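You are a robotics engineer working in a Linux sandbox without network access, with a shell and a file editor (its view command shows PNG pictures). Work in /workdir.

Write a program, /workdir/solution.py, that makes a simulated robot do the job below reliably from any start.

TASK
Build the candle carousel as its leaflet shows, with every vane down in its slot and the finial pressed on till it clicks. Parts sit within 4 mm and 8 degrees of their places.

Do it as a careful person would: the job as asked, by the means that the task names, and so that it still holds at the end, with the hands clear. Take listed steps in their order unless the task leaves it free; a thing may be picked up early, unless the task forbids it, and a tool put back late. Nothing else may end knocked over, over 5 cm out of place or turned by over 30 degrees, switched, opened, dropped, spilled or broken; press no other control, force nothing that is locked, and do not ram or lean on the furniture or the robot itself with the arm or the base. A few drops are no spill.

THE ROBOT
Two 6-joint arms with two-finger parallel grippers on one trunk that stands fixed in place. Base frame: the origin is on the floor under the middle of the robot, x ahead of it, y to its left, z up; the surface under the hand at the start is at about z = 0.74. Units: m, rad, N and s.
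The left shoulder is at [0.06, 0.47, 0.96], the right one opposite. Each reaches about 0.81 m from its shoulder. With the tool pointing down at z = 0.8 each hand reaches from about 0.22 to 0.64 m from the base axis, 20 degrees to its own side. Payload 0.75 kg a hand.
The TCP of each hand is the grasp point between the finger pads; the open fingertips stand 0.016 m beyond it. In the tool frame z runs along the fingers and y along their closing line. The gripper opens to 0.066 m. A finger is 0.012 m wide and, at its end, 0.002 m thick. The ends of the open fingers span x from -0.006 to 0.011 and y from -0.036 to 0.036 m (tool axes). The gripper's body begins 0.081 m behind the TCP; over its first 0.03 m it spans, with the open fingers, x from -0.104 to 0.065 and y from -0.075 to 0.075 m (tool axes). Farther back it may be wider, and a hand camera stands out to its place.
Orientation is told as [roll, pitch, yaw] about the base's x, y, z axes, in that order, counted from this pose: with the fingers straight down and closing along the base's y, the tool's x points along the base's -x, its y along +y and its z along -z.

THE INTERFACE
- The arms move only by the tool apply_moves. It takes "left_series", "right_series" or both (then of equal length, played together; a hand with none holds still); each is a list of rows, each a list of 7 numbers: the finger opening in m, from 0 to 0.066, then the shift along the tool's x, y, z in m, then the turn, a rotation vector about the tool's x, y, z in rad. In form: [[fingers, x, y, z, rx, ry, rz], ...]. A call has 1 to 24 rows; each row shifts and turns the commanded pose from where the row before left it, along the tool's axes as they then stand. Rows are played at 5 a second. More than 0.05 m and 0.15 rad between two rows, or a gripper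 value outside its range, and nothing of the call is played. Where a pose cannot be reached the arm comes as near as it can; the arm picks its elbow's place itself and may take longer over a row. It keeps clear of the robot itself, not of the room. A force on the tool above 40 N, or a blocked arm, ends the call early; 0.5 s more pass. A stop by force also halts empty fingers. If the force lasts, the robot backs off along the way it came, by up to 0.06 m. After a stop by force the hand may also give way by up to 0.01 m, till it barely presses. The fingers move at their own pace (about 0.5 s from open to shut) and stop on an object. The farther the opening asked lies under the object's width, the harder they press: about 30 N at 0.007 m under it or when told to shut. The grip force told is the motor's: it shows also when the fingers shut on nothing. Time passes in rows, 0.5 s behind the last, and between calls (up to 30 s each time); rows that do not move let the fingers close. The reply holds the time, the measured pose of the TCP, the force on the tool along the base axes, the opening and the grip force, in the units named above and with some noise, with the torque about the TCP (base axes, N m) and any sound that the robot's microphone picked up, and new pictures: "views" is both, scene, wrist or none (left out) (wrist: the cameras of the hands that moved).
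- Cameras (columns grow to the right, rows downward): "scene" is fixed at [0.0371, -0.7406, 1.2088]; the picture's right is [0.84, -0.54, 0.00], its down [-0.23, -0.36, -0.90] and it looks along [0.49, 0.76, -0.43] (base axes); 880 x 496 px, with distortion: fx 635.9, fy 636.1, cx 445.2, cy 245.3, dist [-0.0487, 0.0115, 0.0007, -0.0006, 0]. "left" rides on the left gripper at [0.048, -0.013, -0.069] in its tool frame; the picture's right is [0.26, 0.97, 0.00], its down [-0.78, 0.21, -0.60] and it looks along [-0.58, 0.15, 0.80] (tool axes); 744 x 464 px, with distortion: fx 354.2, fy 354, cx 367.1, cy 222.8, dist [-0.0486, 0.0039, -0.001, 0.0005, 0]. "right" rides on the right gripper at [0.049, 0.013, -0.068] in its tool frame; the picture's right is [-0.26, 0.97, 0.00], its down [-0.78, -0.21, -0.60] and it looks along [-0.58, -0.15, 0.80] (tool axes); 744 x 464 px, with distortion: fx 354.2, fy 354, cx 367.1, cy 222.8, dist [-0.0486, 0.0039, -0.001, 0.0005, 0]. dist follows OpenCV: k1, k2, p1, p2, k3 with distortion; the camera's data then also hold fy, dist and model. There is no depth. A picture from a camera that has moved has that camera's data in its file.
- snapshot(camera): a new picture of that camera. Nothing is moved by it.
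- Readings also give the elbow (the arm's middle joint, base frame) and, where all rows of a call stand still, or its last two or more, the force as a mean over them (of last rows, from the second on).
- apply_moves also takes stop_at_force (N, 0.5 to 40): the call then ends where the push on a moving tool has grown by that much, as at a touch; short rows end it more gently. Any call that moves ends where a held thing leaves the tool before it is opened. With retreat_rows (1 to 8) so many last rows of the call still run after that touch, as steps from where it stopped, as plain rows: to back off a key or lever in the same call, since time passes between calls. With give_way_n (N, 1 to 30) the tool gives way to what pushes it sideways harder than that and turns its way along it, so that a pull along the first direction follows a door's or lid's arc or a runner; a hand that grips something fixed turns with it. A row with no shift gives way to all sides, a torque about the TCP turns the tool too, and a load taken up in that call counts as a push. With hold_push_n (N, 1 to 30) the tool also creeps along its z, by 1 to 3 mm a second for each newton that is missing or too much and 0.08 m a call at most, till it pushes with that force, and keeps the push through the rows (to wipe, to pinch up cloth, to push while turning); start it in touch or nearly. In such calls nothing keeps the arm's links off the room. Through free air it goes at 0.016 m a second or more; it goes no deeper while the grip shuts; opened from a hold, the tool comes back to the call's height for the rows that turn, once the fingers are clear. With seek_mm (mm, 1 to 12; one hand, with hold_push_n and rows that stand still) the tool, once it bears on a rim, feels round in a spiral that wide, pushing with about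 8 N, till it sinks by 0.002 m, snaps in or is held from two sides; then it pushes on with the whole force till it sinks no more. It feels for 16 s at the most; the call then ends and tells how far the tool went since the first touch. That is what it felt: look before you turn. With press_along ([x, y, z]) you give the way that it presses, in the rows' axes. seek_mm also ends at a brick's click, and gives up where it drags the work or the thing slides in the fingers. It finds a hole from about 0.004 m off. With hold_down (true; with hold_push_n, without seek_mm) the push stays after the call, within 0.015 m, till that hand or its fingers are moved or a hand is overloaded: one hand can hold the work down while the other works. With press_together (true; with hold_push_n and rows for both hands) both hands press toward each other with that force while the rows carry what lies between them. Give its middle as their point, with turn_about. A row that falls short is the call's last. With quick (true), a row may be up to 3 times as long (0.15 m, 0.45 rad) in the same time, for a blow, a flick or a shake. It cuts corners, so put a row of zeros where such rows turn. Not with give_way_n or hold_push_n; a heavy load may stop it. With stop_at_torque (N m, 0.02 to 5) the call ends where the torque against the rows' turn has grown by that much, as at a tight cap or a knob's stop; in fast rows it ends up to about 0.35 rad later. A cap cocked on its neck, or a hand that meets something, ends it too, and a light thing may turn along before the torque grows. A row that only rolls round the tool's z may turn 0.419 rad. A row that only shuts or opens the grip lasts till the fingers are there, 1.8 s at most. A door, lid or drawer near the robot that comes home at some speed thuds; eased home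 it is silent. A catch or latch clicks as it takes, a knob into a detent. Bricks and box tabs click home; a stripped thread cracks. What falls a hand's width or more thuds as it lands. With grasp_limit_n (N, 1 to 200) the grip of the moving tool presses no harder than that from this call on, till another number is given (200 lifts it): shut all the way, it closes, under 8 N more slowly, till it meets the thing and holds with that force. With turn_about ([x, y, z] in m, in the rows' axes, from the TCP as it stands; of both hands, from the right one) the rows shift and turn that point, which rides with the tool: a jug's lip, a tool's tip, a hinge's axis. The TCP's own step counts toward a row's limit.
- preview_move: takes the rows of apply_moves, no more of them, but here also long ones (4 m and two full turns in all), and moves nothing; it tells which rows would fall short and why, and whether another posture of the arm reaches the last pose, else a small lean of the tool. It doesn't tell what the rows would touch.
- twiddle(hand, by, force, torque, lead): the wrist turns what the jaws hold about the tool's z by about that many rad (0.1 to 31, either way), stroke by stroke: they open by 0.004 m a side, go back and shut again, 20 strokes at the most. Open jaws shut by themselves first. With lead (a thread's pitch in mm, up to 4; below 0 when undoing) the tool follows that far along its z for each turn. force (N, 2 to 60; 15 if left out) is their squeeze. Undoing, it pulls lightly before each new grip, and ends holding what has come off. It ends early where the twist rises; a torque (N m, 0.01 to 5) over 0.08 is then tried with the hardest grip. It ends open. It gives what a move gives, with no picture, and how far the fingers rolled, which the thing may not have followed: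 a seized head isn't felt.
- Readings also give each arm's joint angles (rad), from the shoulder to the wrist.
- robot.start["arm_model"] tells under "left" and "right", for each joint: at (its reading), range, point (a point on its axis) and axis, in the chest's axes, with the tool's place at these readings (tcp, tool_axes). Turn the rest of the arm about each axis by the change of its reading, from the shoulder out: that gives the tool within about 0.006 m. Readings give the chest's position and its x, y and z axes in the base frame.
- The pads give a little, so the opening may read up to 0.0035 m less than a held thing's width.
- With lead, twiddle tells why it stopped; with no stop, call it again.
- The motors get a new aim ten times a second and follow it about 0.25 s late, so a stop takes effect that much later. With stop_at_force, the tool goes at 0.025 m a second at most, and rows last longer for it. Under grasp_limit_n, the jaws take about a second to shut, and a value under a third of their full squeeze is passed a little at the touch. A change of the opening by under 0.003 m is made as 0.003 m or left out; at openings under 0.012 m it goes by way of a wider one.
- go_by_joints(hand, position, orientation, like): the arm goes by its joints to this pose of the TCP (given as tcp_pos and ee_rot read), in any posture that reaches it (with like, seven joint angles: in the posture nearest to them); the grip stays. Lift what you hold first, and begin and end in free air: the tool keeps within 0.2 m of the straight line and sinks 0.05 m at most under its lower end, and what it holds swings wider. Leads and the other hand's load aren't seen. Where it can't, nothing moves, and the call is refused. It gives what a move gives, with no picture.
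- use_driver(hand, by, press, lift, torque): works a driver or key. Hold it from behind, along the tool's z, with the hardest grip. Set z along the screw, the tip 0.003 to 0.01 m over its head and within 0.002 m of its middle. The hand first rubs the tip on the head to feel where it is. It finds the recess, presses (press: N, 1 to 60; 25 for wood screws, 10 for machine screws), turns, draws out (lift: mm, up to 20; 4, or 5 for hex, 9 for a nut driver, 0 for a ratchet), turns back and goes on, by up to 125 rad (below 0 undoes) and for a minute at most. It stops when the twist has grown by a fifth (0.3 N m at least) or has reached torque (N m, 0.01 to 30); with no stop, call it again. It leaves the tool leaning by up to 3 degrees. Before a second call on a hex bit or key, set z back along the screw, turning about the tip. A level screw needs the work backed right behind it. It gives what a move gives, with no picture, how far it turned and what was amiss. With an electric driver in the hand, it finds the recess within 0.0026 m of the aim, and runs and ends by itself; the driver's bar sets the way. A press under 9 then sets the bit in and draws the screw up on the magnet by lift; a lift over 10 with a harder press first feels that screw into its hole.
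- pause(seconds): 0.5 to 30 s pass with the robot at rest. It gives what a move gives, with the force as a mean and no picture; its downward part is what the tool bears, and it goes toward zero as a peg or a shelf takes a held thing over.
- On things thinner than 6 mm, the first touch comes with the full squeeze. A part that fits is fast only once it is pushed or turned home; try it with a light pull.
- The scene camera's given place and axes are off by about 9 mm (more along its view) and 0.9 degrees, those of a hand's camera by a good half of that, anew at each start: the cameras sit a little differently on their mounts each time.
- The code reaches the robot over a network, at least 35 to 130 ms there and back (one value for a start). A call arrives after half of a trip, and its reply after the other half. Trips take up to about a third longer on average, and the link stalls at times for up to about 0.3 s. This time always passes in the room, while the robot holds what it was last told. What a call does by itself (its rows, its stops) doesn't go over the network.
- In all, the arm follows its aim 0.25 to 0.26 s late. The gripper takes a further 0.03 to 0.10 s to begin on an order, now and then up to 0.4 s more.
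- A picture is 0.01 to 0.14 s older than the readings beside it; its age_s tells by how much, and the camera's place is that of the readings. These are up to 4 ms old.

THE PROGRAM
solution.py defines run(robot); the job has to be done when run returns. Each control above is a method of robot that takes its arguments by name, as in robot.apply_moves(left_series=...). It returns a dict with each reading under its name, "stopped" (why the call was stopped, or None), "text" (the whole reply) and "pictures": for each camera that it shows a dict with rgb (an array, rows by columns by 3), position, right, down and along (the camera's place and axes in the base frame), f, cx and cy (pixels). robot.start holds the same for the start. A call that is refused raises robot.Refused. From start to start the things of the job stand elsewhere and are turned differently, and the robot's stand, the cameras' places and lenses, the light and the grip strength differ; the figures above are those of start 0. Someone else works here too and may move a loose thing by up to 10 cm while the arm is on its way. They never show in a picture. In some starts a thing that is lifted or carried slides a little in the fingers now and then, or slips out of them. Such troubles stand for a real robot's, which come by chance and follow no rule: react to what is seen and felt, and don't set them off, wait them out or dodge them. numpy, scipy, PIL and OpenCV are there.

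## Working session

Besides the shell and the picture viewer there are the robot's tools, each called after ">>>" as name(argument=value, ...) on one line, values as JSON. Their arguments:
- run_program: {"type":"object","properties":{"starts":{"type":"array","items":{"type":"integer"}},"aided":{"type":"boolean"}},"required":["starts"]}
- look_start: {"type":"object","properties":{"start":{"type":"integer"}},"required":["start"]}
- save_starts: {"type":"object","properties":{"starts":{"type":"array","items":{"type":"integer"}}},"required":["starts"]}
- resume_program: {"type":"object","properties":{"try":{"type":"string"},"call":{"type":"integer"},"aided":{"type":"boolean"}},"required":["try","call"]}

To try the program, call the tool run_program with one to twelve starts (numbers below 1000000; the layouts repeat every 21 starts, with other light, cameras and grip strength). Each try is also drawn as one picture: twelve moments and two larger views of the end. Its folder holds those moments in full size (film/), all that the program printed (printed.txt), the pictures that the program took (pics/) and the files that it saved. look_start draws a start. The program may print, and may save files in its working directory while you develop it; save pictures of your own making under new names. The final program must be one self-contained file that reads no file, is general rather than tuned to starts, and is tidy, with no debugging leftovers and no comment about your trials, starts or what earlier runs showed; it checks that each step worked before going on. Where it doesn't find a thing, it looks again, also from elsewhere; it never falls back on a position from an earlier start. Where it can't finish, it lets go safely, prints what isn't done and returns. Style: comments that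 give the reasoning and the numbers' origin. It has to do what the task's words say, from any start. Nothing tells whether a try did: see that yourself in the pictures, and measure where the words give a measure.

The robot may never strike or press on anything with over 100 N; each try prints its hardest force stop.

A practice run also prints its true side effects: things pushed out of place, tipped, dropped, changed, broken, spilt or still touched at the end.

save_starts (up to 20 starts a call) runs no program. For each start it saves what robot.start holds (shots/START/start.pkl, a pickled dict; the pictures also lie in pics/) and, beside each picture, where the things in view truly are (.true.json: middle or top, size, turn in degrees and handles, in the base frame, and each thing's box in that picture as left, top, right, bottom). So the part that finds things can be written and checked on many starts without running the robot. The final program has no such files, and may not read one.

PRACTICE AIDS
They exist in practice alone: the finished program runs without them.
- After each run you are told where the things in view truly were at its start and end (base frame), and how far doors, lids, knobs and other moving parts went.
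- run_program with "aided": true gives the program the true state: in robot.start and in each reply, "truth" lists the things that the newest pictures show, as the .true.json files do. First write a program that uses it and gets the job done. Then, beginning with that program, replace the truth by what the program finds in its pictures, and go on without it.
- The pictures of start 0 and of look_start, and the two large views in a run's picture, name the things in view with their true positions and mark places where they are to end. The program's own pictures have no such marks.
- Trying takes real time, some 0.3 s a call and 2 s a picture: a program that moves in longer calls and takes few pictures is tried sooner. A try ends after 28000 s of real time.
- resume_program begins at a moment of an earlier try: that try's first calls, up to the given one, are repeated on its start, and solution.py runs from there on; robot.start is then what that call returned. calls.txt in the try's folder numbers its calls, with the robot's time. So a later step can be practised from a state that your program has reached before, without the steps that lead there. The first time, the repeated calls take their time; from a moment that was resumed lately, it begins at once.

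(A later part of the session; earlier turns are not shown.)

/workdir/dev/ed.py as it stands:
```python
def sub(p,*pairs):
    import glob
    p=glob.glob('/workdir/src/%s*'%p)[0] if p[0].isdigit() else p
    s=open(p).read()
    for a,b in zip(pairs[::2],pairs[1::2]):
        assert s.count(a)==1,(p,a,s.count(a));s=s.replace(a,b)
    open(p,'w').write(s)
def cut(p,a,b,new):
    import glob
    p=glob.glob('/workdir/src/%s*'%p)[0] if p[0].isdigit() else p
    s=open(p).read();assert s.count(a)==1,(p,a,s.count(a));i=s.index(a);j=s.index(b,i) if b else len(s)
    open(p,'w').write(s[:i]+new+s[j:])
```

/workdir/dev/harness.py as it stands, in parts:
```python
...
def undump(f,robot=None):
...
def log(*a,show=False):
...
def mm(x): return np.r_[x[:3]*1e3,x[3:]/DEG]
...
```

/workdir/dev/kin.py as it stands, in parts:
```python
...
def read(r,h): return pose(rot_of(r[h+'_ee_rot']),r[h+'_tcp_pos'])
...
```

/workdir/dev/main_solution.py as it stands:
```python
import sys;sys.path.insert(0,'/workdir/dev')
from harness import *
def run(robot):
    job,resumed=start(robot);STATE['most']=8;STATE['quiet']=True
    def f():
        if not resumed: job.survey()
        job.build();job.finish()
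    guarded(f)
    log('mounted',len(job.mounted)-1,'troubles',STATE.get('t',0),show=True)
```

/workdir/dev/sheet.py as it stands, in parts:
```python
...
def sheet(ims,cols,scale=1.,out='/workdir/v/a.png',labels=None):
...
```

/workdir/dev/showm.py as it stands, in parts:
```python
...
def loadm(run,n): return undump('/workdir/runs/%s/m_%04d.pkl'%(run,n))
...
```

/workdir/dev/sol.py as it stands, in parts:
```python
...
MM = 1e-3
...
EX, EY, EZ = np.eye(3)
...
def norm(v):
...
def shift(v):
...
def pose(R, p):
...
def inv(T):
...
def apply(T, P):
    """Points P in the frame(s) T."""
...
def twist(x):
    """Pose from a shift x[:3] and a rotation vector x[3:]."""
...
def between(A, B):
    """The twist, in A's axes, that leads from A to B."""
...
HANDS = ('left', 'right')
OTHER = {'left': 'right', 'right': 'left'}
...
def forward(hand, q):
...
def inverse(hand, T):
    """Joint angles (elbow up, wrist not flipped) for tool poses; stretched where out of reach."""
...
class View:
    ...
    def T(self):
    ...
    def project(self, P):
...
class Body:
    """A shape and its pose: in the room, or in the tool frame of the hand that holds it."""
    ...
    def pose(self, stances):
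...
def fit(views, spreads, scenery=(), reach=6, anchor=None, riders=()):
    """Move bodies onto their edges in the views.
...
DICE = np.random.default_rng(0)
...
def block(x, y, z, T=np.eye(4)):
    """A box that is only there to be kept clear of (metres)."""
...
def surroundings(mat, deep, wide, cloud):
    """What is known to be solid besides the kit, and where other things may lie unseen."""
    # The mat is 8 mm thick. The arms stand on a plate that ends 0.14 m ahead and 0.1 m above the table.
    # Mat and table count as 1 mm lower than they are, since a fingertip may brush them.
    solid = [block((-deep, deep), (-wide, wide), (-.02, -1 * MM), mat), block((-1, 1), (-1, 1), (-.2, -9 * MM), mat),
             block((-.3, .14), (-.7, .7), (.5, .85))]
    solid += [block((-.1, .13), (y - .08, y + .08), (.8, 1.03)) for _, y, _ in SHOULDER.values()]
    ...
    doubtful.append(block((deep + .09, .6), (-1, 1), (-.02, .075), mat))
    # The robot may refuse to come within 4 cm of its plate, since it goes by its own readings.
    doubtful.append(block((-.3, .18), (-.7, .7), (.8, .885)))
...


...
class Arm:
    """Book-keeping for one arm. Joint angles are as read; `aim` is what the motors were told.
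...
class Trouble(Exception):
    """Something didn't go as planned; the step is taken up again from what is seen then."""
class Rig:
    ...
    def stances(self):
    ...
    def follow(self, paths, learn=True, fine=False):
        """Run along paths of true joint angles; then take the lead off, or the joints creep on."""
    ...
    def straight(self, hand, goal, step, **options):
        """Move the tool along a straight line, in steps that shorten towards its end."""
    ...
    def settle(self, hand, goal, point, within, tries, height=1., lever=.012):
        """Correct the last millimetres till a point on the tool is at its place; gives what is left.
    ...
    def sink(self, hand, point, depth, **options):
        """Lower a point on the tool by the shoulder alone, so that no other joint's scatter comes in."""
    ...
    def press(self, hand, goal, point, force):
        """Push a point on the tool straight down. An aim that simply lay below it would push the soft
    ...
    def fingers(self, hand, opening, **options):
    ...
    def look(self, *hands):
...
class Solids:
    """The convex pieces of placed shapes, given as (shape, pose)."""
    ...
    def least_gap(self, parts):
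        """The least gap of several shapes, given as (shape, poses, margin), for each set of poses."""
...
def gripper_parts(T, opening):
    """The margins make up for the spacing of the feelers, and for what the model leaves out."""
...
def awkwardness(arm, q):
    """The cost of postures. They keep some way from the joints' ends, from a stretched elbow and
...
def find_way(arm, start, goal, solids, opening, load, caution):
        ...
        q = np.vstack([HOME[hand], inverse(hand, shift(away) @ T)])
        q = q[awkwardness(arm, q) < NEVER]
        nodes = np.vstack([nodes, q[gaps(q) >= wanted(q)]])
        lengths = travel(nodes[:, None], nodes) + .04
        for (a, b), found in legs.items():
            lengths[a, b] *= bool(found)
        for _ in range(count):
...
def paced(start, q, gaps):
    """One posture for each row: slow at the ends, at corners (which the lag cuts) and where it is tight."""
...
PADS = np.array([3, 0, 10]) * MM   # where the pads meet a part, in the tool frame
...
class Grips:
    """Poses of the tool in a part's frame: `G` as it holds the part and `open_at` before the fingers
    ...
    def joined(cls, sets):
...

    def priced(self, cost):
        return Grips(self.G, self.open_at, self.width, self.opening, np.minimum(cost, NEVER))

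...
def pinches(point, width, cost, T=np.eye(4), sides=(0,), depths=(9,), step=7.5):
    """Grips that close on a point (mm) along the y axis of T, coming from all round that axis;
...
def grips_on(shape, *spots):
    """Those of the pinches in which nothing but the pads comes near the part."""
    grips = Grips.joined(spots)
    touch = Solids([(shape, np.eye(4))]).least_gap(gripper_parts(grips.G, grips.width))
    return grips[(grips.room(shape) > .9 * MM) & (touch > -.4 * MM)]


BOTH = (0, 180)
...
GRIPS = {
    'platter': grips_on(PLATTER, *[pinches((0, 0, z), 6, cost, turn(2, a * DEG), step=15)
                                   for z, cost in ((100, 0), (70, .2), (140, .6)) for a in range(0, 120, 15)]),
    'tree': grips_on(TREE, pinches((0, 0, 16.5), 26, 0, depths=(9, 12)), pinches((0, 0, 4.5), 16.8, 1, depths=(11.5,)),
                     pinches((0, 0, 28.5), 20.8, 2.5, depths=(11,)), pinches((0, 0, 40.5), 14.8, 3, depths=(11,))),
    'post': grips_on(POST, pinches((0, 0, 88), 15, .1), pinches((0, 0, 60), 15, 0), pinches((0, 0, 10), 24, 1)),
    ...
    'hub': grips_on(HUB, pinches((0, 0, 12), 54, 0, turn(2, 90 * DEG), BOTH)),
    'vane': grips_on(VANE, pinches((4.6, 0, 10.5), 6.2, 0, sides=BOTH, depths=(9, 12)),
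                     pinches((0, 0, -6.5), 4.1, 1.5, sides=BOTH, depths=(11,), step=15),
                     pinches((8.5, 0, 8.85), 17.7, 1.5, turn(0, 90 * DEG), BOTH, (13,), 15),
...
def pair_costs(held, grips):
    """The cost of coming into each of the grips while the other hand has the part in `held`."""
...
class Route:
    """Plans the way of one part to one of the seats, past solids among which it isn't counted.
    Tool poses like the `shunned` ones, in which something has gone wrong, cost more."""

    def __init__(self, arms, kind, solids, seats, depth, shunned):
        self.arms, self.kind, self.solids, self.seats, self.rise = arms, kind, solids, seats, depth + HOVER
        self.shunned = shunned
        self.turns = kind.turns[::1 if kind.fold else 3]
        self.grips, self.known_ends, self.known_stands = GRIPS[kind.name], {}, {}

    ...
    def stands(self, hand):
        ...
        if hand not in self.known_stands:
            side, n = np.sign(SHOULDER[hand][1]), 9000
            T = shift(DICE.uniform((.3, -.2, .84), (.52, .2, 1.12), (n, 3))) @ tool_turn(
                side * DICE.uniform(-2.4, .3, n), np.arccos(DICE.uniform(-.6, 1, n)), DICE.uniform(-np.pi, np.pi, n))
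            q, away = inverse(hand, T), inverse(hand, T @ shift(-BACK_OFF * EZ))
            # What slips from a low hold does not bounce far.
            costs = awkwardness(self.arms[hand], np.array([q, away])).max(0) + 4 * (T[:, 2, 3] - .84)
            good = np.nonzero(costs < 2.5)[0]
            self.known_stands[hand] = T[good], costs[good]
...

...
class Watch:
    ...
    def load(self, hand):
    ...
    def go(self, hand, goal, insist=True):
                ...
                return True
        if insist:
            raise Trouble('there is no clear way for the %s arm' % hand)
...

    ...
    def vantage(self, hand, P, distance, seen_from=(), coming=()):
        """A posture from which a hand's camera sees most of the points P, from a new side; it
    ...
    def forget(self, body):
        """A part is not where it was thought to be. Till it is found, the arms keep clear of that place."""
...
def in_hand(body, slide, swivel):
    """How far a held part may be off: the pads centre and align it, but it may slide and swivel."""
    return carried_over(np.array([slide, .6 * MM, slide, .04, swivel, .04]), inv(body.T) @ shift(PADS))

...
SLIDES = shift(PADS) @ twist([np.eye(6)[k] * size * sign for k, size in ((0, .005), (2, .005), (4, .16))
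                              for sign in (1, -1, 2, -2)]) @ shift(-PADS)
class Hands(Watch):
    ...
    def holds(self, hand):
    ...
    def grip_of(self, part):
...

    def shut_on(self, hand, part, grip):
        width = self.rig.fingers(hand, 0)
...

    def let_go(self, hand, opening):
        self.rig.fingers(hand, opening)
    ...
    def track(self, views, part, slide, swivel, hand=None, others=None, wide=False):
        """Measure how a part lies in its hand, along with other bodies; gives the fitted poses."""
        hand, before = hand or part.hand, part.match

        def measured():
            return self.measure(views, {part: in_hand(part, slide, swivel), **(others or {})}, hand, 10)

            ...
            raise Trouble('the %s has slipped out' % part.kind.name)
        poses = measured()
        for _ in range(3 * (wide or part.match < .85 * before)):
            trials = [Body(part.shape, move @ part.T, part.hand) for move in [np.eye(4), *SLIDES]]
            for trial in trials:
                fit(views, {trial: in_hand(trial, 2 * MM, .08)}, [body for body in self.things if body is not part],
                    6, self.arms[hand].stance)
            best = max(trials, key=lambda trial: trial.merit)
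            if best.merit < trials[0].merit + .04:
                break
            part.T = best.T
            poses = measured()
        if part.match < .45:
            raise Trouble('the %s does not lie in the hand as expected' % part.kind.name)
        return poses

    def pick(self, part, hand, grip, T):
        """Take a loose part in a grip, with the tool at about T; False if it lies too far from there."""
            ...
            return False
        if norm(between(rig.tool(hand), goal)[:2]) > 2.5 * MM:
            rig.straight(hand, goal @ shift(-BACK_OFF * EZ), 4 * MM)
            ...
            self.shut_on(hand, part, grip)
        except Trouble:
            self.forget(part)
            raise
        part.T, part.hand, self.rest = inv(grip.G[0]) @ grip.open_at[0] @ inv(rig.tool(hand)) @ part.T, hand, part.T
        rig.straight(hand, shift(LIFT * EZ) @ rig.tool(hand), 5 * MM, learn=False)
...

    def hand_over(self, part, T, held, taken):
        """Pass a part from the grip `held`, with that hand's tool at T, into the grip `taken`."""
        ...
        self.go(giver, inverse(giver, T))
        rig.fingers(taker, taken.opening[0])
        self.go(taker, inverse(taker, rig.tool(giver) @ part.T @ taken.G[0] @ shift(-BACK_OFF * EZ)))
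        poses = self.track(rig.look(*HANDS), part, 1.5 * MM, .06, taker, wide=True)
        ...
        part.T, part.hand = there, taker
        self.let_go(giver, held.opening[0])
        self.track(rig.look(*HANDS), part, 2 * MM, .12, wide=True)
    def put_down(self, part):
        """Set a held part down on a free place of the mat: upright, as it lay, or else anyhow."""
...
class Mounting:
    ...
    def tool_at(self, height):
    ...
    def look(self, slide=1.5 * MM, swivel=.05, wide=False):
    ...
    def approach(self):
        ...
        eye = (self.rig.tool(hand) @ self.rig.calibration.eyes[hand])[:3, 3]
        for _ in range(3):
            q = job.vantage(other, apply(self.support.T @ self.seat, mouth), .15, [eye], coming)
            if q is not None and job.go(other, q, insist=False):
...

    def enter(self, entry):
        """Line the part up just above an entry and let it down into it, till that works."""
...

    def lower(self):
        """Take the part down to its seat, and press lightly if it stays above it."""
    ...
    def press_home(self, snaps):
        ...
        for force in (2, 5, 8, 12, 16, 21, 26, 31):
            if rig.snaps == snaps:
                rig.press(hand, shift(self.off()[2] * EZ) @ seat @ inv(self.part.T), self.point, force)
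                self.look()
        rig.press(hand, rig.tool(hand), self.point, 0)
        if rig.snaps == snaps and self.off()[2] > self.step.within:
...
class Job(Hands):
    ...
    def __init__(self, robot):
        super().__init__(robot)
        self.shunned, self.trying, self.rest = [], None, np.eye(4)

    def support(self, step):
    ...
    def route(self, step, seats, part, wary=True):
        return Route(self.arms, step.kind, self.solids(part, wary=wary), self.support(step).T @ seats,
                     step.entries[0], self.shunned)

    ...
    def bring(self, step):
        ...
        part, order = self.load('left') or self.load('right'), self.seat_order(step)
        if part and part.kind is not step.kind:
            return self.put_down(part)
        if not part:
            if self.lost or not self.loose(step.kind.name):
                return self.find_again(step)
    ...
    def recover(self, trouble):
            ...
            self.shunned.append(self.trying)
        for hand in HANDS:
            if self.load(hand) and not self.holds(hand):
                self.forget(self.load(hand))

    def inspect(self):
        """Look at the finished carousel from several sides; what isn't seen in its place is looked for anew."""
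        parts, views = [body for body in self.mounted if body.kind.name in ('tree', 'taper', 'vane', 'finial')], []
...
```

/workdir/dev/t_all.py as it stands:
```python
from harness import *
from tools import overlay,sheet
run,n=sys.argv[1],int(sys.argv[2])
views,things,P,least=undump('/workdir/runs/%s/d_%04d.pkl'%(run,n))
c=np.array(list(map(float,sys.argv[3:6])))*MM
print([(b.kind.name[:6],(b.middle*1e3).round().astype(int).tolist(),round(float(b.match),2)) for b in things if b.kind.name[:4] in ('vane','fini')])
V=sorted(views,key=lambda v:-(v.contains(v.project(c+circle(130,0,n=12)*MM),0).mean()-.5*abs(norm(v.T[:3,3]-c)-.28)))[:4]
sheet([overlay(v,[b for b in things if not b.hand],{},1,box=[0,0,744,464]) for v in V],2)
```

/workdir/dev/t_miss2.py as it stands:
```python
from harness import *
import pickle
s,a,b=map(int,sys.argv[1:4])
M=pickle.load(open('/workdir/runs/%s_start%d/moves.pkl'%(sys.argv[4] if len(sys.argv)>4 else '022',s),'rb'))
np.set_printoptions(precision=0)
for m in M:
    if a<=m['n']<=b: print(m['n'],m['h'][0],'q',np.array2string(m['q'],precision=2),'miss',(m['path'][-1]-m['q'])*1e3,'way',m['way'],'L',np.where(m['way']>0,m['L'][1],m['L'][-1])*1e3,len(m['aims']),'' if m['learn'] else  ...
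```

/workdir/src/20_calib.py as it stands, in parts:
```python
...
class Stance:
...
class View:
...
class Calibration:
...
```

```bash
cd /workdir; cat > /tmp/e4.py <<'E'
from ed import sub,cut
sub('57',"""ends 0.14 m ahead and 0.1 m above the table""","""ends 0.16 m ahead and 0.12 m above the table""","block((-.3, .14), (-.7, .7), (.5, .85))","block((-.3, .16), (-.7, .7), (.5, .86))",
"within 4 cm of its plate","within 2 cm of its plate")
sub('75','''    """Those of the pinches in which nothing but the pads comes near the part."""
    grips = Grips.joined(spots)
    touch = Solids([(shape, np.eye(4))]).least_gap(gripper_parts(grips.G, grips.width))
''','''    """Those of the pinches in which nothing but the pads comes near the part, even if they go 2 mm too deep."""
    grips, part = Grips.joined(spots), Solids([(shape, np.eye(4))])
    touch = np.minimum(*[part.least_gap(gripper_parts(grips.G @ shift(deeper * EZ), grips.width)) for deeper in (0, 2 * MM)])
''',"""pinches((4.6, 0, 10.5), 6.2, 0, sides=BOTH, depths=(9, 12)),
""","""*[pinches((x, 0, 10.5), 6.2, cost, sides=BOTH, depths=(9.5, 12)) for x, cost in ((2.5, 0), (5, .5))],
""")
cut('87',"        poses = measured()\n        for _ in range(3","        if part.match < .45:",'''        poses = measured()
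        for attempt in range(5 * (wide or part.match < .85 * before)):
            if attempt and part.match > .82:
                break
            # First come slides from the best pose so far, then random poses round the expected one.
            moves = DICE.multivariate_normal(np.zeros(6), in_hand(expected, 3 * MM, .1), 10)
            trials = [Body(part.shape, T, part.hand) for T in (expected.T @ twist(moves) if attempt % 2 else SLIDES @ part.T)]
            for trial in trials:
                fit(views, {trial: in_hand(trial, 2 * MM, .08)}, [body for body in self.things if body is not part],
                    16 if attempt else 6, self.arms[hand].stance)
            best = max(trials, key=lambda trial: trial.evidence)
            # A few points more or less prove nothing; one camera alone often sees only a few.
            if best.evidence > part.evidence + 10:
                part.T = best.T
                poses = measured(16 if attempt else 10)
''')
sub('87',"        hand, before = hand or part.hand, part.match\n","        hand, before, expected = hand or part.hand, part.match, Body(part.shape, part.T)\n",
"def measured():","def measured(reach=10):","**(others or {})}, hand, 10)","**(others or {})}, hand, reach)",
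"np.array([slide, .6 * MM, slide, .04, swivel, .04])","np.array([slide, .6 * MM, slide, .06, swivel, .04])")
E
PYTHONPATH=dev python /tmp/e4.py; cat > dev/t_track.py <<'E'
from harness import *
import harness,re
harness.R=type('R',(),dict(n=0,t=0));os.chdir('/tmp')
for d in sorted(glob.glob('/workdir/runs/%s'%sys.argv[1])):
    L=open(d+'/log.txt').read().splitlines()
    for i,l in enumerate(L):
        if ' handover ' in l:
            n0=int(l.split()[0]);F=[x for x in L[i+1:i+8] if ' fit ' in x]
            if not F or not os.path.exists(d+'/ck_%04d.pkl'%n0): continue
            n=int(F[0].split()[0]);old=[x for x in F if int(x.split()[0])==n][-1].split()[6]
            job=undump(d+'/ck_%04d.pkl'%n0);views,bodies,*_=undump(d+'/m_%04d.pkl'%n)
            part=job.load('left') or job.load('right')
            for h in HANDS: job.arms[h].stance=views[0].stances[h]
            t=time.time();T0=part.T
            try: P_=job.track(views,part,1.5*MM,.06,OTHER[part.hand],wide=True)
            except Trouble as e: P_=None
            s=job.arms[part.hand].stance
            print(d[-6:],n,part.kind.name,'old',old,'new %.2f/%d'%(part.match,part.points),mm(between(shift(-PADS)@T0@inv(T0)@shift(PADS),shift(-PADS)@part.T@inv(T0)@shift(PADS))),mm(between(s.T,P_[s])) if P_ else '','%.1f s'%(time.time()-t),flush=True)
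E
./py dev/t_track.py '022*'; ./py -c "
from harness import *
print({k:len(g) for k,g in GRIPS.items()})"
```

```text
start1 574 tree old 0.86/256 new 0.85/256 [-0.2  0.   0.2  0.   0.6  0. ] [ 0.7  0.  -2.1 -0.  -0.  -0. ] 0.3 s
start1 952 hub old 0.75/336 new 0.75/337 [ 0.   0.  -0.  -0.1  0.2 -0.1] [ 1.5 -1.5  0.3  0.1 -0.1 -0.1] 1.6 s
start1 1401 hub old 0.72/329 new 0.72/329 [ 0.1  0.  -0.   0.   0.2 -0. ] [ 0.7 -0.8 -0.8  0.1 -0.3  0.1] 1.7 s
start1 1420 hub old 0.79/367 new 0.80/379 [ 0.7  0.   0.2 -0.   1.9  0.1] [-1.  -0.7 -0.4 -0.1 -0.5 -0.2] 1.6 s
start2 606 taper old 0.98/149 new 0.98/149 [ 1.1  0.   0.5 -0.  -0.6  0.1] [ 0.1  1.   0.2  0.  -0.1 -0.1] 0.3 s
start2 623 taper old 0.94/182 new 0.95/182 [-0.3 -0.1  0.   0.1 -0.1 -0.7] [-0.5 -2.2  0.9 -0.1 -0.4  0.5] 0.3 s
start2 1645 vane old 0.75/180 new 0.75/180 [-0.6  0.1  0.9 -0.   0.1 -0.1] [ 1.4 -0.5  1.8 -0.   0.  -0. ] 1.5 s
start2 1645 vane old 0.75/180 new 0.75/180 [-0.6  0.1  0.9 -0.   0.1 -0.1] [ 1.4 -0.5  1.8 -0.   0.  -0. ] 1.5 s
start3 691 vane old 0.73/159 new 0.72/158 [-0.1 -0.1 -0.6 -0.1 -1.3  0.2] [-0.2 -0.5 -0.1 -0.3  0.2  0. ] 1.5 s
start3 853 vane old 0.59/143 new 0.90/147 [-5.4  2.8  0.1 -8.4  2.9 -7.2] [ 0.5 -0.  -1.8  0.1 -0.  -0.1] 0.5 s
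start3 870 vane old 0.87/106 new 0.88/105 [-0.2 -0.1  0.   0.5 -1.1  0.1] [ 0.4 -0.1  0.8  0.1 -0.  -0.1] 0.3 s
start3 941 vane old 0.67/186 new 0.93/188 [ 0.4 -1.9 -4.9  7.4 -0.2  3.2] [ 0.3  0.4 -0.6 -0.1 -0.   0.1] 0.7 s
start4 631 vane old 0.84/180 new 0.83/182 [-1.6 -0.2  1.9 -2.5  1.3 -2.4] [-0.7  0.5  1.2 -0.2 -0.3 -0.1] 0.3 s
start4 655 vane old 0.65/155 new 0.62/154 [ 0.6 -0.5 -0.7 -1.   0.6 -0.5] [ 1.2  1.5  0.7 -0.4 -0.1 -0. ] 1.5 s
start4 677 vane old 0.61/202 new 0.85/174 [ 1.1 -2.7  1.3  3.6  0.6  3.4] [ 3.2 -0.8  0.3 -0.2  0.1  0.4] 0.7 s
start4 821 vane old 0.93/137 new 0.93/137 [-1.4  0.2  0.9  0.3  2.1 -0.4] [-0.7  1.5  0.5  0.1 -0.  -0.1] 0.3 s
start4 841 vane old 0.75/224 new 0.75/224 [ 0.2  0.1 -0.4  1.7  0.6  0.9] [ 0.6 -1.1 -0.7 -0.1  0.   0.3] 1.6 s
start4 894 vane old 0.73/158 new 0.73/158 [ 0.   0.4 -0.1 -1.3 -0.2 -1.3] [-0.3 -1.1  1.   0.2 -0.1  0. ] 1.5 s
start4 1156 finial old 0.83/163 new 0.82/162 [-0.1  0.1  0.1 -0.3  0.4 -0.3] [ 2.  -0.5 -1.3 -0.   0.5 -0. ] 0.3 s
start4 1246 finial old 0.26/197 new 0.66/146 [ -2.1   0.9  -3.3  -3.1 -47.2   1. ] [-4.3  0.9 -2.1 -0.1 -0.2 -0. ] 1.6 s
start4 1254 finial old 0.30/168 new 0.35/166 [-1.5 -0.9  1.1  0.2 10.4 -0.3]  1.5 s
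start4 1262 finial old 0.29/195 new 0.30/201 [-0.7 -0.2  0.9 -0.4 -0.6  0.2]  1.5 s
start6 742 vane old 0.93/151 new 0.94/150 [ 0.  -0.1  0.   0.  -0.   0.1] [-0.6  0.8  1.7  0.1  0.1 -0. ] 0.3 s
start6 789 vane old 0.65/150 new 0.71/148 [ 1.  -0.9 -0.2  4.4 -0.9 -0.1] [ 1.4 -1.1  0.4 -0.3 -0.1  0.3] 1.4 s
start6 805 vane old 0.58/142 new 0.64/144 [-0.7 -0.6  1.5 -0.   0.4 -1. ] [-3.2  0.1  0.9  0.2  0.   0.1] 1.6 s
start6 1050 finial old 0.56/184 new 0.75/195 [-0.3 -0.1  0.8  0.1 -5.5  0.9] [-0.5 -1.6 -0.2  0.  -0.2  0.2] 1.5 s
start6 1050 finial old 0.56/184 new 0.75/195 [-0.3 -0.1  0.8  0.1 -5.5  0.9] [-0.5 -1.6 -0.2  0.  -0.2  0.2] 1.5 s
start9 641 vane old 0.91/182 new 0.91/181 [-1.4  0.9  3.8  0.3 -0.  -0.4] [-2.6 -0.5  0.8 -0.5 -0.   0. ] 0.4 s
start9 657 vane old 0.78/184 new 0.91/182 [ 1.6 -0.3 -1.8 -0.  -2.2  0.2] [-2.5 -3.   1.6 -0.3 -0.  -0.4] 0.4 s
start9 1322 vane old 0.81/191 new 0.85/193 [-0.7  0.6  2.9  0.3  0.4 -0. ] [ 1.8 -2.1  1.7 -0.  -0.  -0.1] 0.3 s
start9 1339 vane old 0.79/173 new 0.79/174 [ 0.2  0.4 -0.3 -0.8 -1.3 -0.4] [-0.3  2.1  2.2  0.   0.1 -0.2] 1.6 s
{'platter': 328, 'tree': 141, 'post': 115, 'beam': 390, 'taper': 288, 'hub': 96, 'vane': 450, 'finial': 144}
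```

```bash
cd /workdir; cat > /tmp/s.py <<'E'
from harness import *
from tools import overlay,sheet
from showm import loadm
ims=[];lab=[]
for run,n in (('022_start4',655),('022_start6',789),('022_start6',805),('022_start4',894)):
    views,bodies,things,T,b0,sp=loadm(run,n)
    for v in views:
        b=bodies[0];c=v.project(apply(b.pose(v.stances),np.array([[0.03,0,0.01]])))[0].astype(int);c=np.clip(c,(130,130),(614,334))
        ims.append(overlay(v,bodies,T,1.6,box=[c[0]-130,c[1]-130,c[0]+130,c[1]+130],gain=1.2));lab.append('%d %s'%(n,v.hand))
sheet(ims,4,labels=lab)
E
cp /tmp/s.py dev/s.py; ./py dev/s.py
```

```text
(no output)
```

View /workdir/v/a.png

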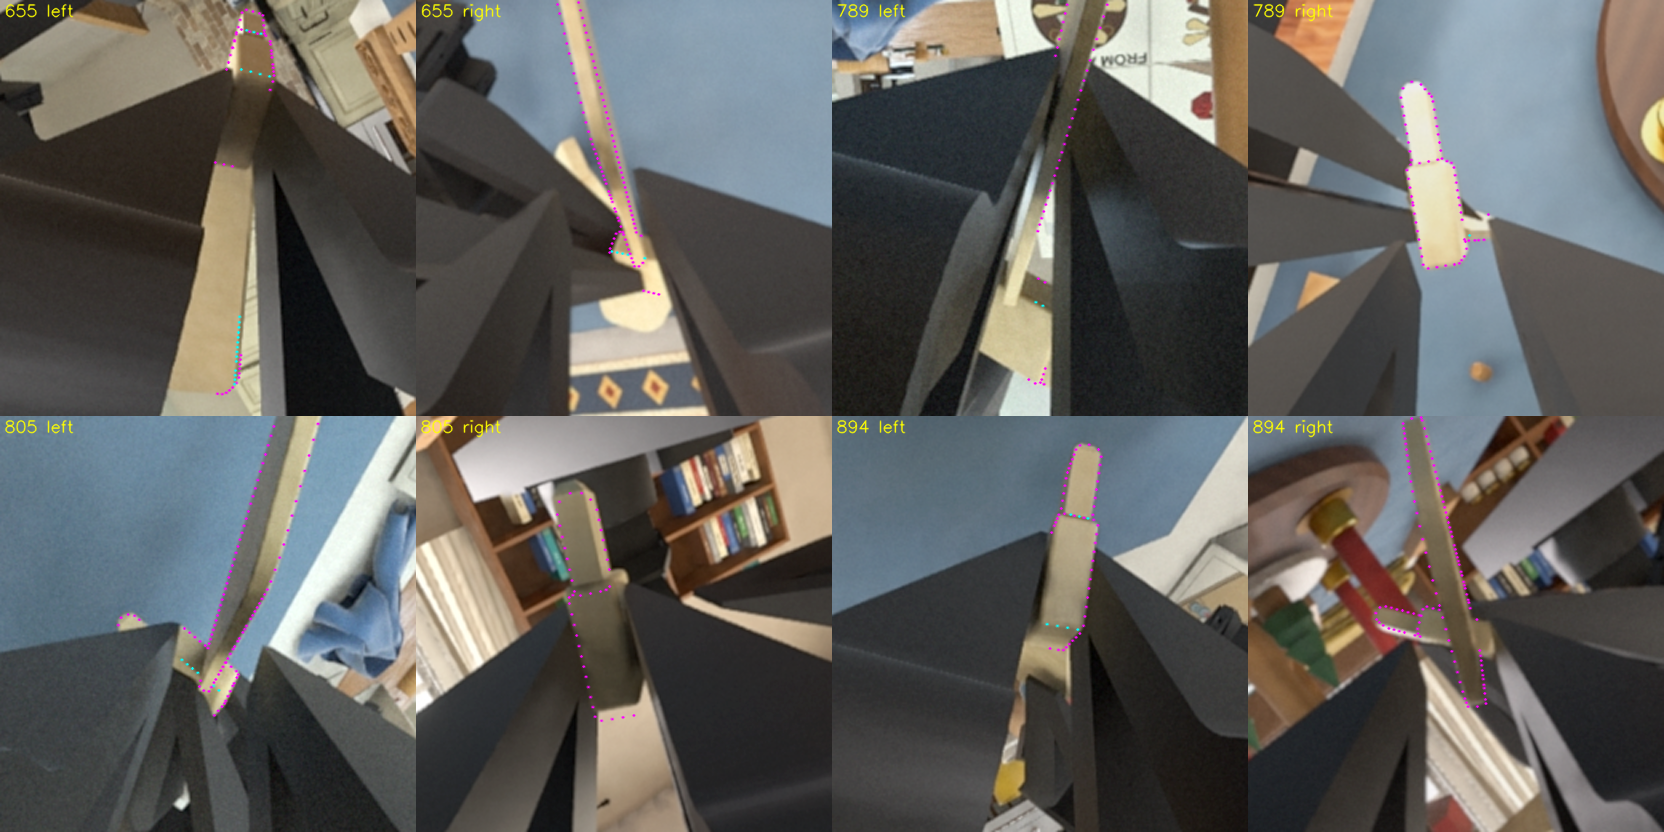

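```bash
cd /workdir; cat > /tmp/e5.py <<'E'
from ed import sub,cut
sub('75',"""    def priced(self, cost):""","""    def widened(self, by):
        return Grips(self.G, self.open_at, self.width, np.minimum(self.opening + by, OPEN), self.cost)

    def priced(self, cost):""")
sub('80',"def __init__(self, arms, kind, solids, seats, depth, shunned):","def __init__(self, arms, kind, solids, seats, depth, shunned, edge):",
"        self.shunned = shunned\n","        self.shunned, self.edge = shunned, edge\n",
"cost more.\"\"\"","cost more. The table ends\n    about at x = `edge`.\"\"\"",
"T = shift(DICE.uniform((.3, -.2, .84), (.52, .2, 1.12), (n, 3))) @","T = shift(DICE.uniform((self.edge + .06, -.22, .84), (.56, .22, 1.12), (n, 3))) @",
"""            # What slips from a low hold does not bounce far.
            costs = awkwardness(self.arms[hand], np.array([q, away])).max(0) + 4 * (T[:, 2, 3] - .84)
""","""            # What slips from a low hold, well away from the table's edge, stays on the table.
            costs = (awkwardness(self.arms[hand], np.array([q, away])).max(0) + 4 * (T[:, 2, 3] - .84)
                     + 12 * np.maximum(self.edge + .14 - T[:, 0, 3], 0))
""","side, n = np.sign(SHOULDER[hand][1]), 9000","side, n = np.sign(SHOULDER[hand][1]), 12000")
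sub('90',"step.entries[0], self.shunned)","step.entries[0], self.shunned, self.mat[0][0, 3] - self.mat[1] - .02)")
cut('85',"            if way:\n","        if insist:",'''            if way:
                with suppress(*[Trouble] * (not insist)):
                    self.rig.follow({hand: paced(start, *way)})
                    return True
''')
cut('87',"    def shut_on(self","    def let_go",'''    def grasp(self, hand, part, grip, goal):
        """Line the open fingers up before a part, slide them over it and shut them."""
        rig, before = self.rig, goal @ shift(-BACK_OFF * EZ)
        if norm(between(rig.tool(hand), before)[:2]) > 2 * MM:
            rig.settle(hand, before, PADS, 1.5 * MM, 3)
        rig.straight(hand, goal, 4 * MM)
        there = rig.settle(hand, goal, PADS, .8 * MM, 5) < 3 * MM
        reached = rig.tool(hand)
        # The pads give by up to 3.5 mm; a wider reading means that they sit on something else.
        if not (there and -3.5 * MM < rig.fingers(hand, 0) - grip.width[0] < 1.7 * MM and self.holds(hand)):
            self.let_go(hand, max(grip.opening[0], self.arms[hand].stance.opening + 6 * MM * there))
            raise Trouble('the fingers did not get the %s' % part.kind.name)
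        return reached

''')
cut('87',"        if norm(between(rig.tool(hand), goal)[:2]) > 2.5","        except Trouble:","""        try:
            reached = self.grasp(hand, part, grip, goal)
""")
sub('87',"grip.open_at[0] @ inv(rig.tool(hand)) @ part.T","grip.open_at[0] @ inv(reached) @ part.T")
cut('87',"        rig.fingers(taker, taken.opening[0])\n","        self.let_go(giver",'''        # The two cameras will see the part along the fingers; a look from the side tells its depth.
        there, wider, views = rig.tool(giver) @ part.T, taken.widened(6 * MM), []
        eyes = [(T @ rig.calibration.eyes[hand])[:3, 3] for hand, T in ((giver, rig.tool(giver)), (taker, there @ taken.G[0]))]
        rig.fingers(taker, OPEN)
        q = self.vantage(taker, apply(there, part.kind.marks), .15, eyes)
        if q is not None and self.go(taker, q, insist=False):
            views = rig.look(taker)
            self.track(views + rig.look(giver), part, 1.5 * MM, .06, taker, wide=True)
            self.check_grips(part, taken)
        taken = wider if pair_costs(held, wider)[0] < pair_costs(held, taken)[0] + .5 else taken
        rig.fingers(taker, taken.opening[0])
        self.go(taker, inverse(taker, rig.tool(giver) @ part.T @ taken.G[0] @ shift(-BACK_OFF * EZ)))
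        for view in views:
            view.stances = view.stances | {giver: self.arms[giver].stance}
        poses = self.track(views + rig.look(*HANDS), part, 1 * MM, .04, taker, wide=True)
        self.check_grips(part, taken)
        there = poses[self.arms[giver].stance] @ part.T
        part.T, part.hand = inv(self.grasp(taker, part, taken, there @ taken.G[0])) @ there, taker
''')
sub('87',"    def hand_over(self",'''    def check_grips(self, part, taken):
        if pair_costs(self.grip_of(part), taken)[0] >= NEVER:
            raise Trouble('the %s has slid in the fingers' % part.kind.name)

    def hand_over(self''')
sub('90',"""        for _ in range(3):
            q = job.vantage(other, apply(self.support.T @ self.seat, mouth), .15, [eye], coming)""","""        for distance in (.15, .15, .2, .26):
            q = job.vantage(other, apply(self.support.T @ self.seat, mouth), distance, [eye], coming)""")
cut('90',"    def enter(self, entry):","    def lower(self):",'''    def line_up(self, entry):
        """Hold the part 5 mm above an entry, on the shoulder's arc through it; False if it stays off."""
        rig, hand = self.rig, self.hand
        for _ in range(3):
            arc = rig.arc(hand, self.point)
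            goal = shift(5 * MM * arc / arc[2]) @ self.tool_at(entry - .5 * MM)
            if norm(between(rig.tool(hand), goal)[:3]) > 7 * MM:
                rig.straight(hand, shift(2 * MM * EZ) @ goal, 4 * MM)
            if rig.settle(hand, goal, self.point, .5 * MM, 8, .25, self.step.lever) > 2 * MM:
                return False
            before = self.off()
            if norm((self.look(.7 * MM, .02) - before)[:2]) < .4 * MM:
                break
        return True

    def enter(self, entry):
        """Line the part up and let it down into an entry, till that works."""
        rig, hand = self.rig, self.hand
        for _ in range(3 * len(self.cameras)):
            lined_up = self.line_up(entry)
            if lined_up:
                rig.sink(hand, self.point, self.off()[2] - entry + 6 * MM, learn=False)
            off = self.look()
            if off[2] < entry - 2.5 * MM and norm(off[:2]) < 3 * MM:
                return
            rig.sink(hand, self.point, min(off[2] - entry - 5 * MM, -3 * MM), learn=False)
        raise Trouble('the %s does not go on' % self.part.kind.name)

''')
sub('90',"""            lined_up = self.line_up(entry)
            if lined_up:
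""","""            if self.line_up(entry):
""","""            if rig.snaps == snaps:
                rig.press(hand, shift(self.off()[2] * EZ) @ seat @ inv(self.part.T), self.point, force)
                self.look()
""","""            off = self.off()
            if rig.snaps > snaps or norm(off[:2]) > 2.5 * MM or off[2] > self.step.entries[0] or norm(off[3:5]) > .2:
                break
            rig.press(hand, shift(off[2] * EZ) @ seat @ inv(self.part.T), self.point, force)
            self.look()
""","""        for hand in HANDS:
            if self.load(hand) and not self.holds(hand):
                self.forget(self.load(hand))
""","""        for hand in HANDS:
            if self.load(hand) and not self.holds(hand):
                self.forget(self.load(hand))
        part = self.load('left') or self.load('right')
        self.setbacks = self.setbacks + 1 + (part.match < .45) if part else 0
""","self.shunned, self.trying, self.rest = [], None, np.eye(4)","self.shunned, self.trying, self.rest, self.setbacks = [], None, np.eye(4), 0",
"""        if part and part.kind is not step.kind:
            return self.put_down(part)
        if not part:
""","""        if part and (part.kind is not step.kind or self.setbacks > 3):
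            # A part that keeps giving trouble in the hand gets a fresh start from the mat.
            self.setbacks = 0
            return self.put_down(part)
        if not part:
            self.setbacks = 0
""")
sub('70',"""        q = q[awkwardness(arm, q) < NEVER]
""","""        q = q[awkwardness(arm, q) < NEVER]
        if load and count < 400:
            # A load had best not be carried back beyond the table's edge, where it could fall to the floor.
            q = q[forward(hand, q)[:, 0, 3] > min(.36, *forward(hand, ends)[:, 0, 3])]
""")
E
PYTHONPATH=dev python /tmp/e5.py; sed -i "s/STATE\['most'\]=8/STATE['most']=12/" dev/main_solution.py; cp dev/main_solution.py solution.py; ./py -c "import harness"; grep -n "class View" -A30 src/20_calib.py | head -50; sed -n 1,80p dev/t2.py
```

```text
17:class View:
18-    """A picture of a hand camera, with the stances of both arms at that moment."""
19-
20-    def __init__(self, picture, hand, stances, eyes, gain):
21-        self.rgb, self.hand, self.stances, self.eyes = picture['rgb'], hand, stances, eyes
22-        own = mat_gain(self.rgb)
23-        self.gain = gain if own is None else own
24-        self.f = np.array([picture['f'], picture['fy']])
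25-        self.centre = np.array([picture['cx'], picture['cy']])
26-        self.dist = np.array(picture['dist'])
27-        self.size = np.array(self.rgb.shape[1::-1])
28-
29-    @property
30-    def T(self):
31-        return self.stances[self.hand].T @ self.eyes[self.hand]
32-
33-    @cached_property
34-    def smooth(self):
35-        return np.minimum(cv2.GaussianBlur(np.float32(self.rgb * self.gain), (0, 0), .6) + .5, 255).astype(np.uint8)
36-
37-    def grippers(self):
38-        """What of the robot may be in the way, as (shape, pose, margin)."""
39-        other = self.stances[OTHER[self.hand]]
40-        return [(PALM, other.T, 2 * MM)] + [(finger, T, .7 * MM) for stance in self.stances.values()
41-                                            for finger, T in finger_poses(stance.T, stance.opening)]
42-
43-    def pixels(self, C):
44-        """Pixels of points given in the camera's frame; far off for those out of its view."""
45-        z = np.maximum(C[..., 2], 1e-4)
46-        x, y = np.clip(C[..., 0] / z, -2, 2), np.clip(C[..., 1] / z, -2, 2)
47-        k1, k2, p1, p2 = self.dist[:4]
import time
from why import *
def seats(base,py=0,hy=30):
    base=pose(turn(2,wrap(heading(base[:3,0]),np.pi)),base[:3,3]);at=lambda T,p:T@shift(np.array(p)*MM)
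    pl=at(base,(0,0,19))@turn(2,py*DEG);hub=at(base,(0,0,176))@turn(2,hy*DEG);sl=hub@SLOT_PLACES;sl[:,:3,3]=apply(hub,SLOT_PLACES[:,:3,3]*MM)
    return [('platter',[pl],23),('tree',[at(pl,p) for p in TREE_PLACES],10),('post',[at(base,p) for p in POST_PLACES],16),('beam',[at(base,(0,0,141))],43),
      ('taper',[at(base,p) for p in CUP_PLACES],12),('hub',[hub],8),('vane',sl[::2],13),('vane',sl[1::2],13),('finial',[at(hub,(0,0,22))],8)]
if __name__=='__main__':
  for s in map(int,sys.argv[1:]):
    cal,V,tr,B=load(s);S,D=surroundings(V,cal.cloud,B[0]);done=[];line='%d:'%s;arms={h:Arm(h,cal) for h in HANDS};t0=time.time()
    for name,ST,depth in seats(B[0].T):
        ST=list(ST);kind=KINDS[name];line+=' | '+name[:4]
        while ST:
            t=time.time();parts=[b for b in B if b.kind is kind and b not in done]
            if not parts: line+=' none';break
            ST.sort(key=lambda T:-T[0,3]);seat=ST.pop(0);p=parts[0]
            for lvl in (0,1,2):
                bs=[b for b in B+S+D*(lvl<2) if b is not p]
                so=Solids((b.shape,b.T) for b in bs);r=Route(arms,kind,so,[seat],depth*MM)
                src={h:r.picks(h,p,lvl>0) for h in HANDS}
                c,h,chain,T=r.plan(src)
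                if h: break
            ns,ne=[len(x) for x in src.values()],[len(r.ends(h)) for h in HANDS] if c>=NEVER else ''
            line+=' %s%d%s:%.1f'%(h[0],len(chain),' sd'[lvl].strip(),c)+('(%.0fs)'%(time.time()-t) if time.time()-t>4 else '') if h else ' FAIL%s%s'%(ns,ne)
            if not h:
                if not any(ns): print('pick',p.T[:3,3],p.T[2,:3],*[why(bs,x,kind,r.grips,[p.T],LIFT)[:110] for x in arms.values()])
                if not any(ne): print('place',(seat-B[0].T)[:3,3]*1e3,*[why(bs,x,kind,r.grips,[seat],r.rise)[:110] for x in arms.values()])
            p.T=seat;done.append(p)
    print(line,'t%.0f'%(time.time()-t0),flush=True)
```

```bash
cd /workdir; python -m pyflakes dev/sol.py 2>&1 | head; sed -n '/def hand_over/,/def put_down/p' src/87_hands.py
rm -rf runs/022_start[0257]/m_* ; free -m
```

```text
python3.13: No module named pyflakes
    def hand_over(self, part, T, held, taken):
        """Pass a part from the grip `held`, with that hand's tool at T, into the grip `taken`."""
        rig, giver, taker = self.rig, part.hand, OTHER[part.hand]
        self.go_home(taker)
        self.go(giver, inverse(giver, T))
        # The two cameras will see the part along the fingers; a look from the side tells its depth.
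        there, wider, views = rig.tool(giver) @ part.T, taken.widened(6 * MM), []
        eyes = [(T @ rig.calibration.eyes[hand])[:3, 3] for hand, T in ((giver, rig.tool(giver)), (taker, there @ taken.G[0]))]
        rig.fingers(taker, OPEN)
        q = self.vantage(taker, apply(there, part.kind.marks), .15, eyes)
        if q is not None and self.go(taker, q, insist=False):
            views = rig.look(taker)
            self.track(views + rig.look(giver), part, 1.5 * MM, .06, taker, wide=True)
            self.check_grips(part, taken)
        taken = wider if pair_costs(held, wider)[0] < pair_costs(held, taken)[0] + .5 else taken
        rig.fingers(taker, taken.opening[0])
        self.go(taker, inverse(taker, rig.tool(giver) @ part.T @ taken.G[0] @ shift(-BACK_OFF * EZ)))
        for view in views:
            view.stances = view.stances | {giver: self.arms[giver].stance}
        poses = self.track(views + rig.look(*HANDS), part, 1 * MM, .04, taker, wide=True)
        self.check_grips(part, taken)
        there = poses[self.arms[giver].stance] @ part.T
        part.T, part.hand = inv(self.grasp(taker, part, taken, there @ taken.G[0])) @ there, taker
        self.let_go(giver, held.opening[0])
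        self.track(rig.look(*HANDS), part, 2 * MM, .12, wide=True)

    def put_down(self, part):
               total        used        free      shared  buff/cache   available
Mem:            3984         333        3406          13         480        3651
Swap:              0           0           0
```

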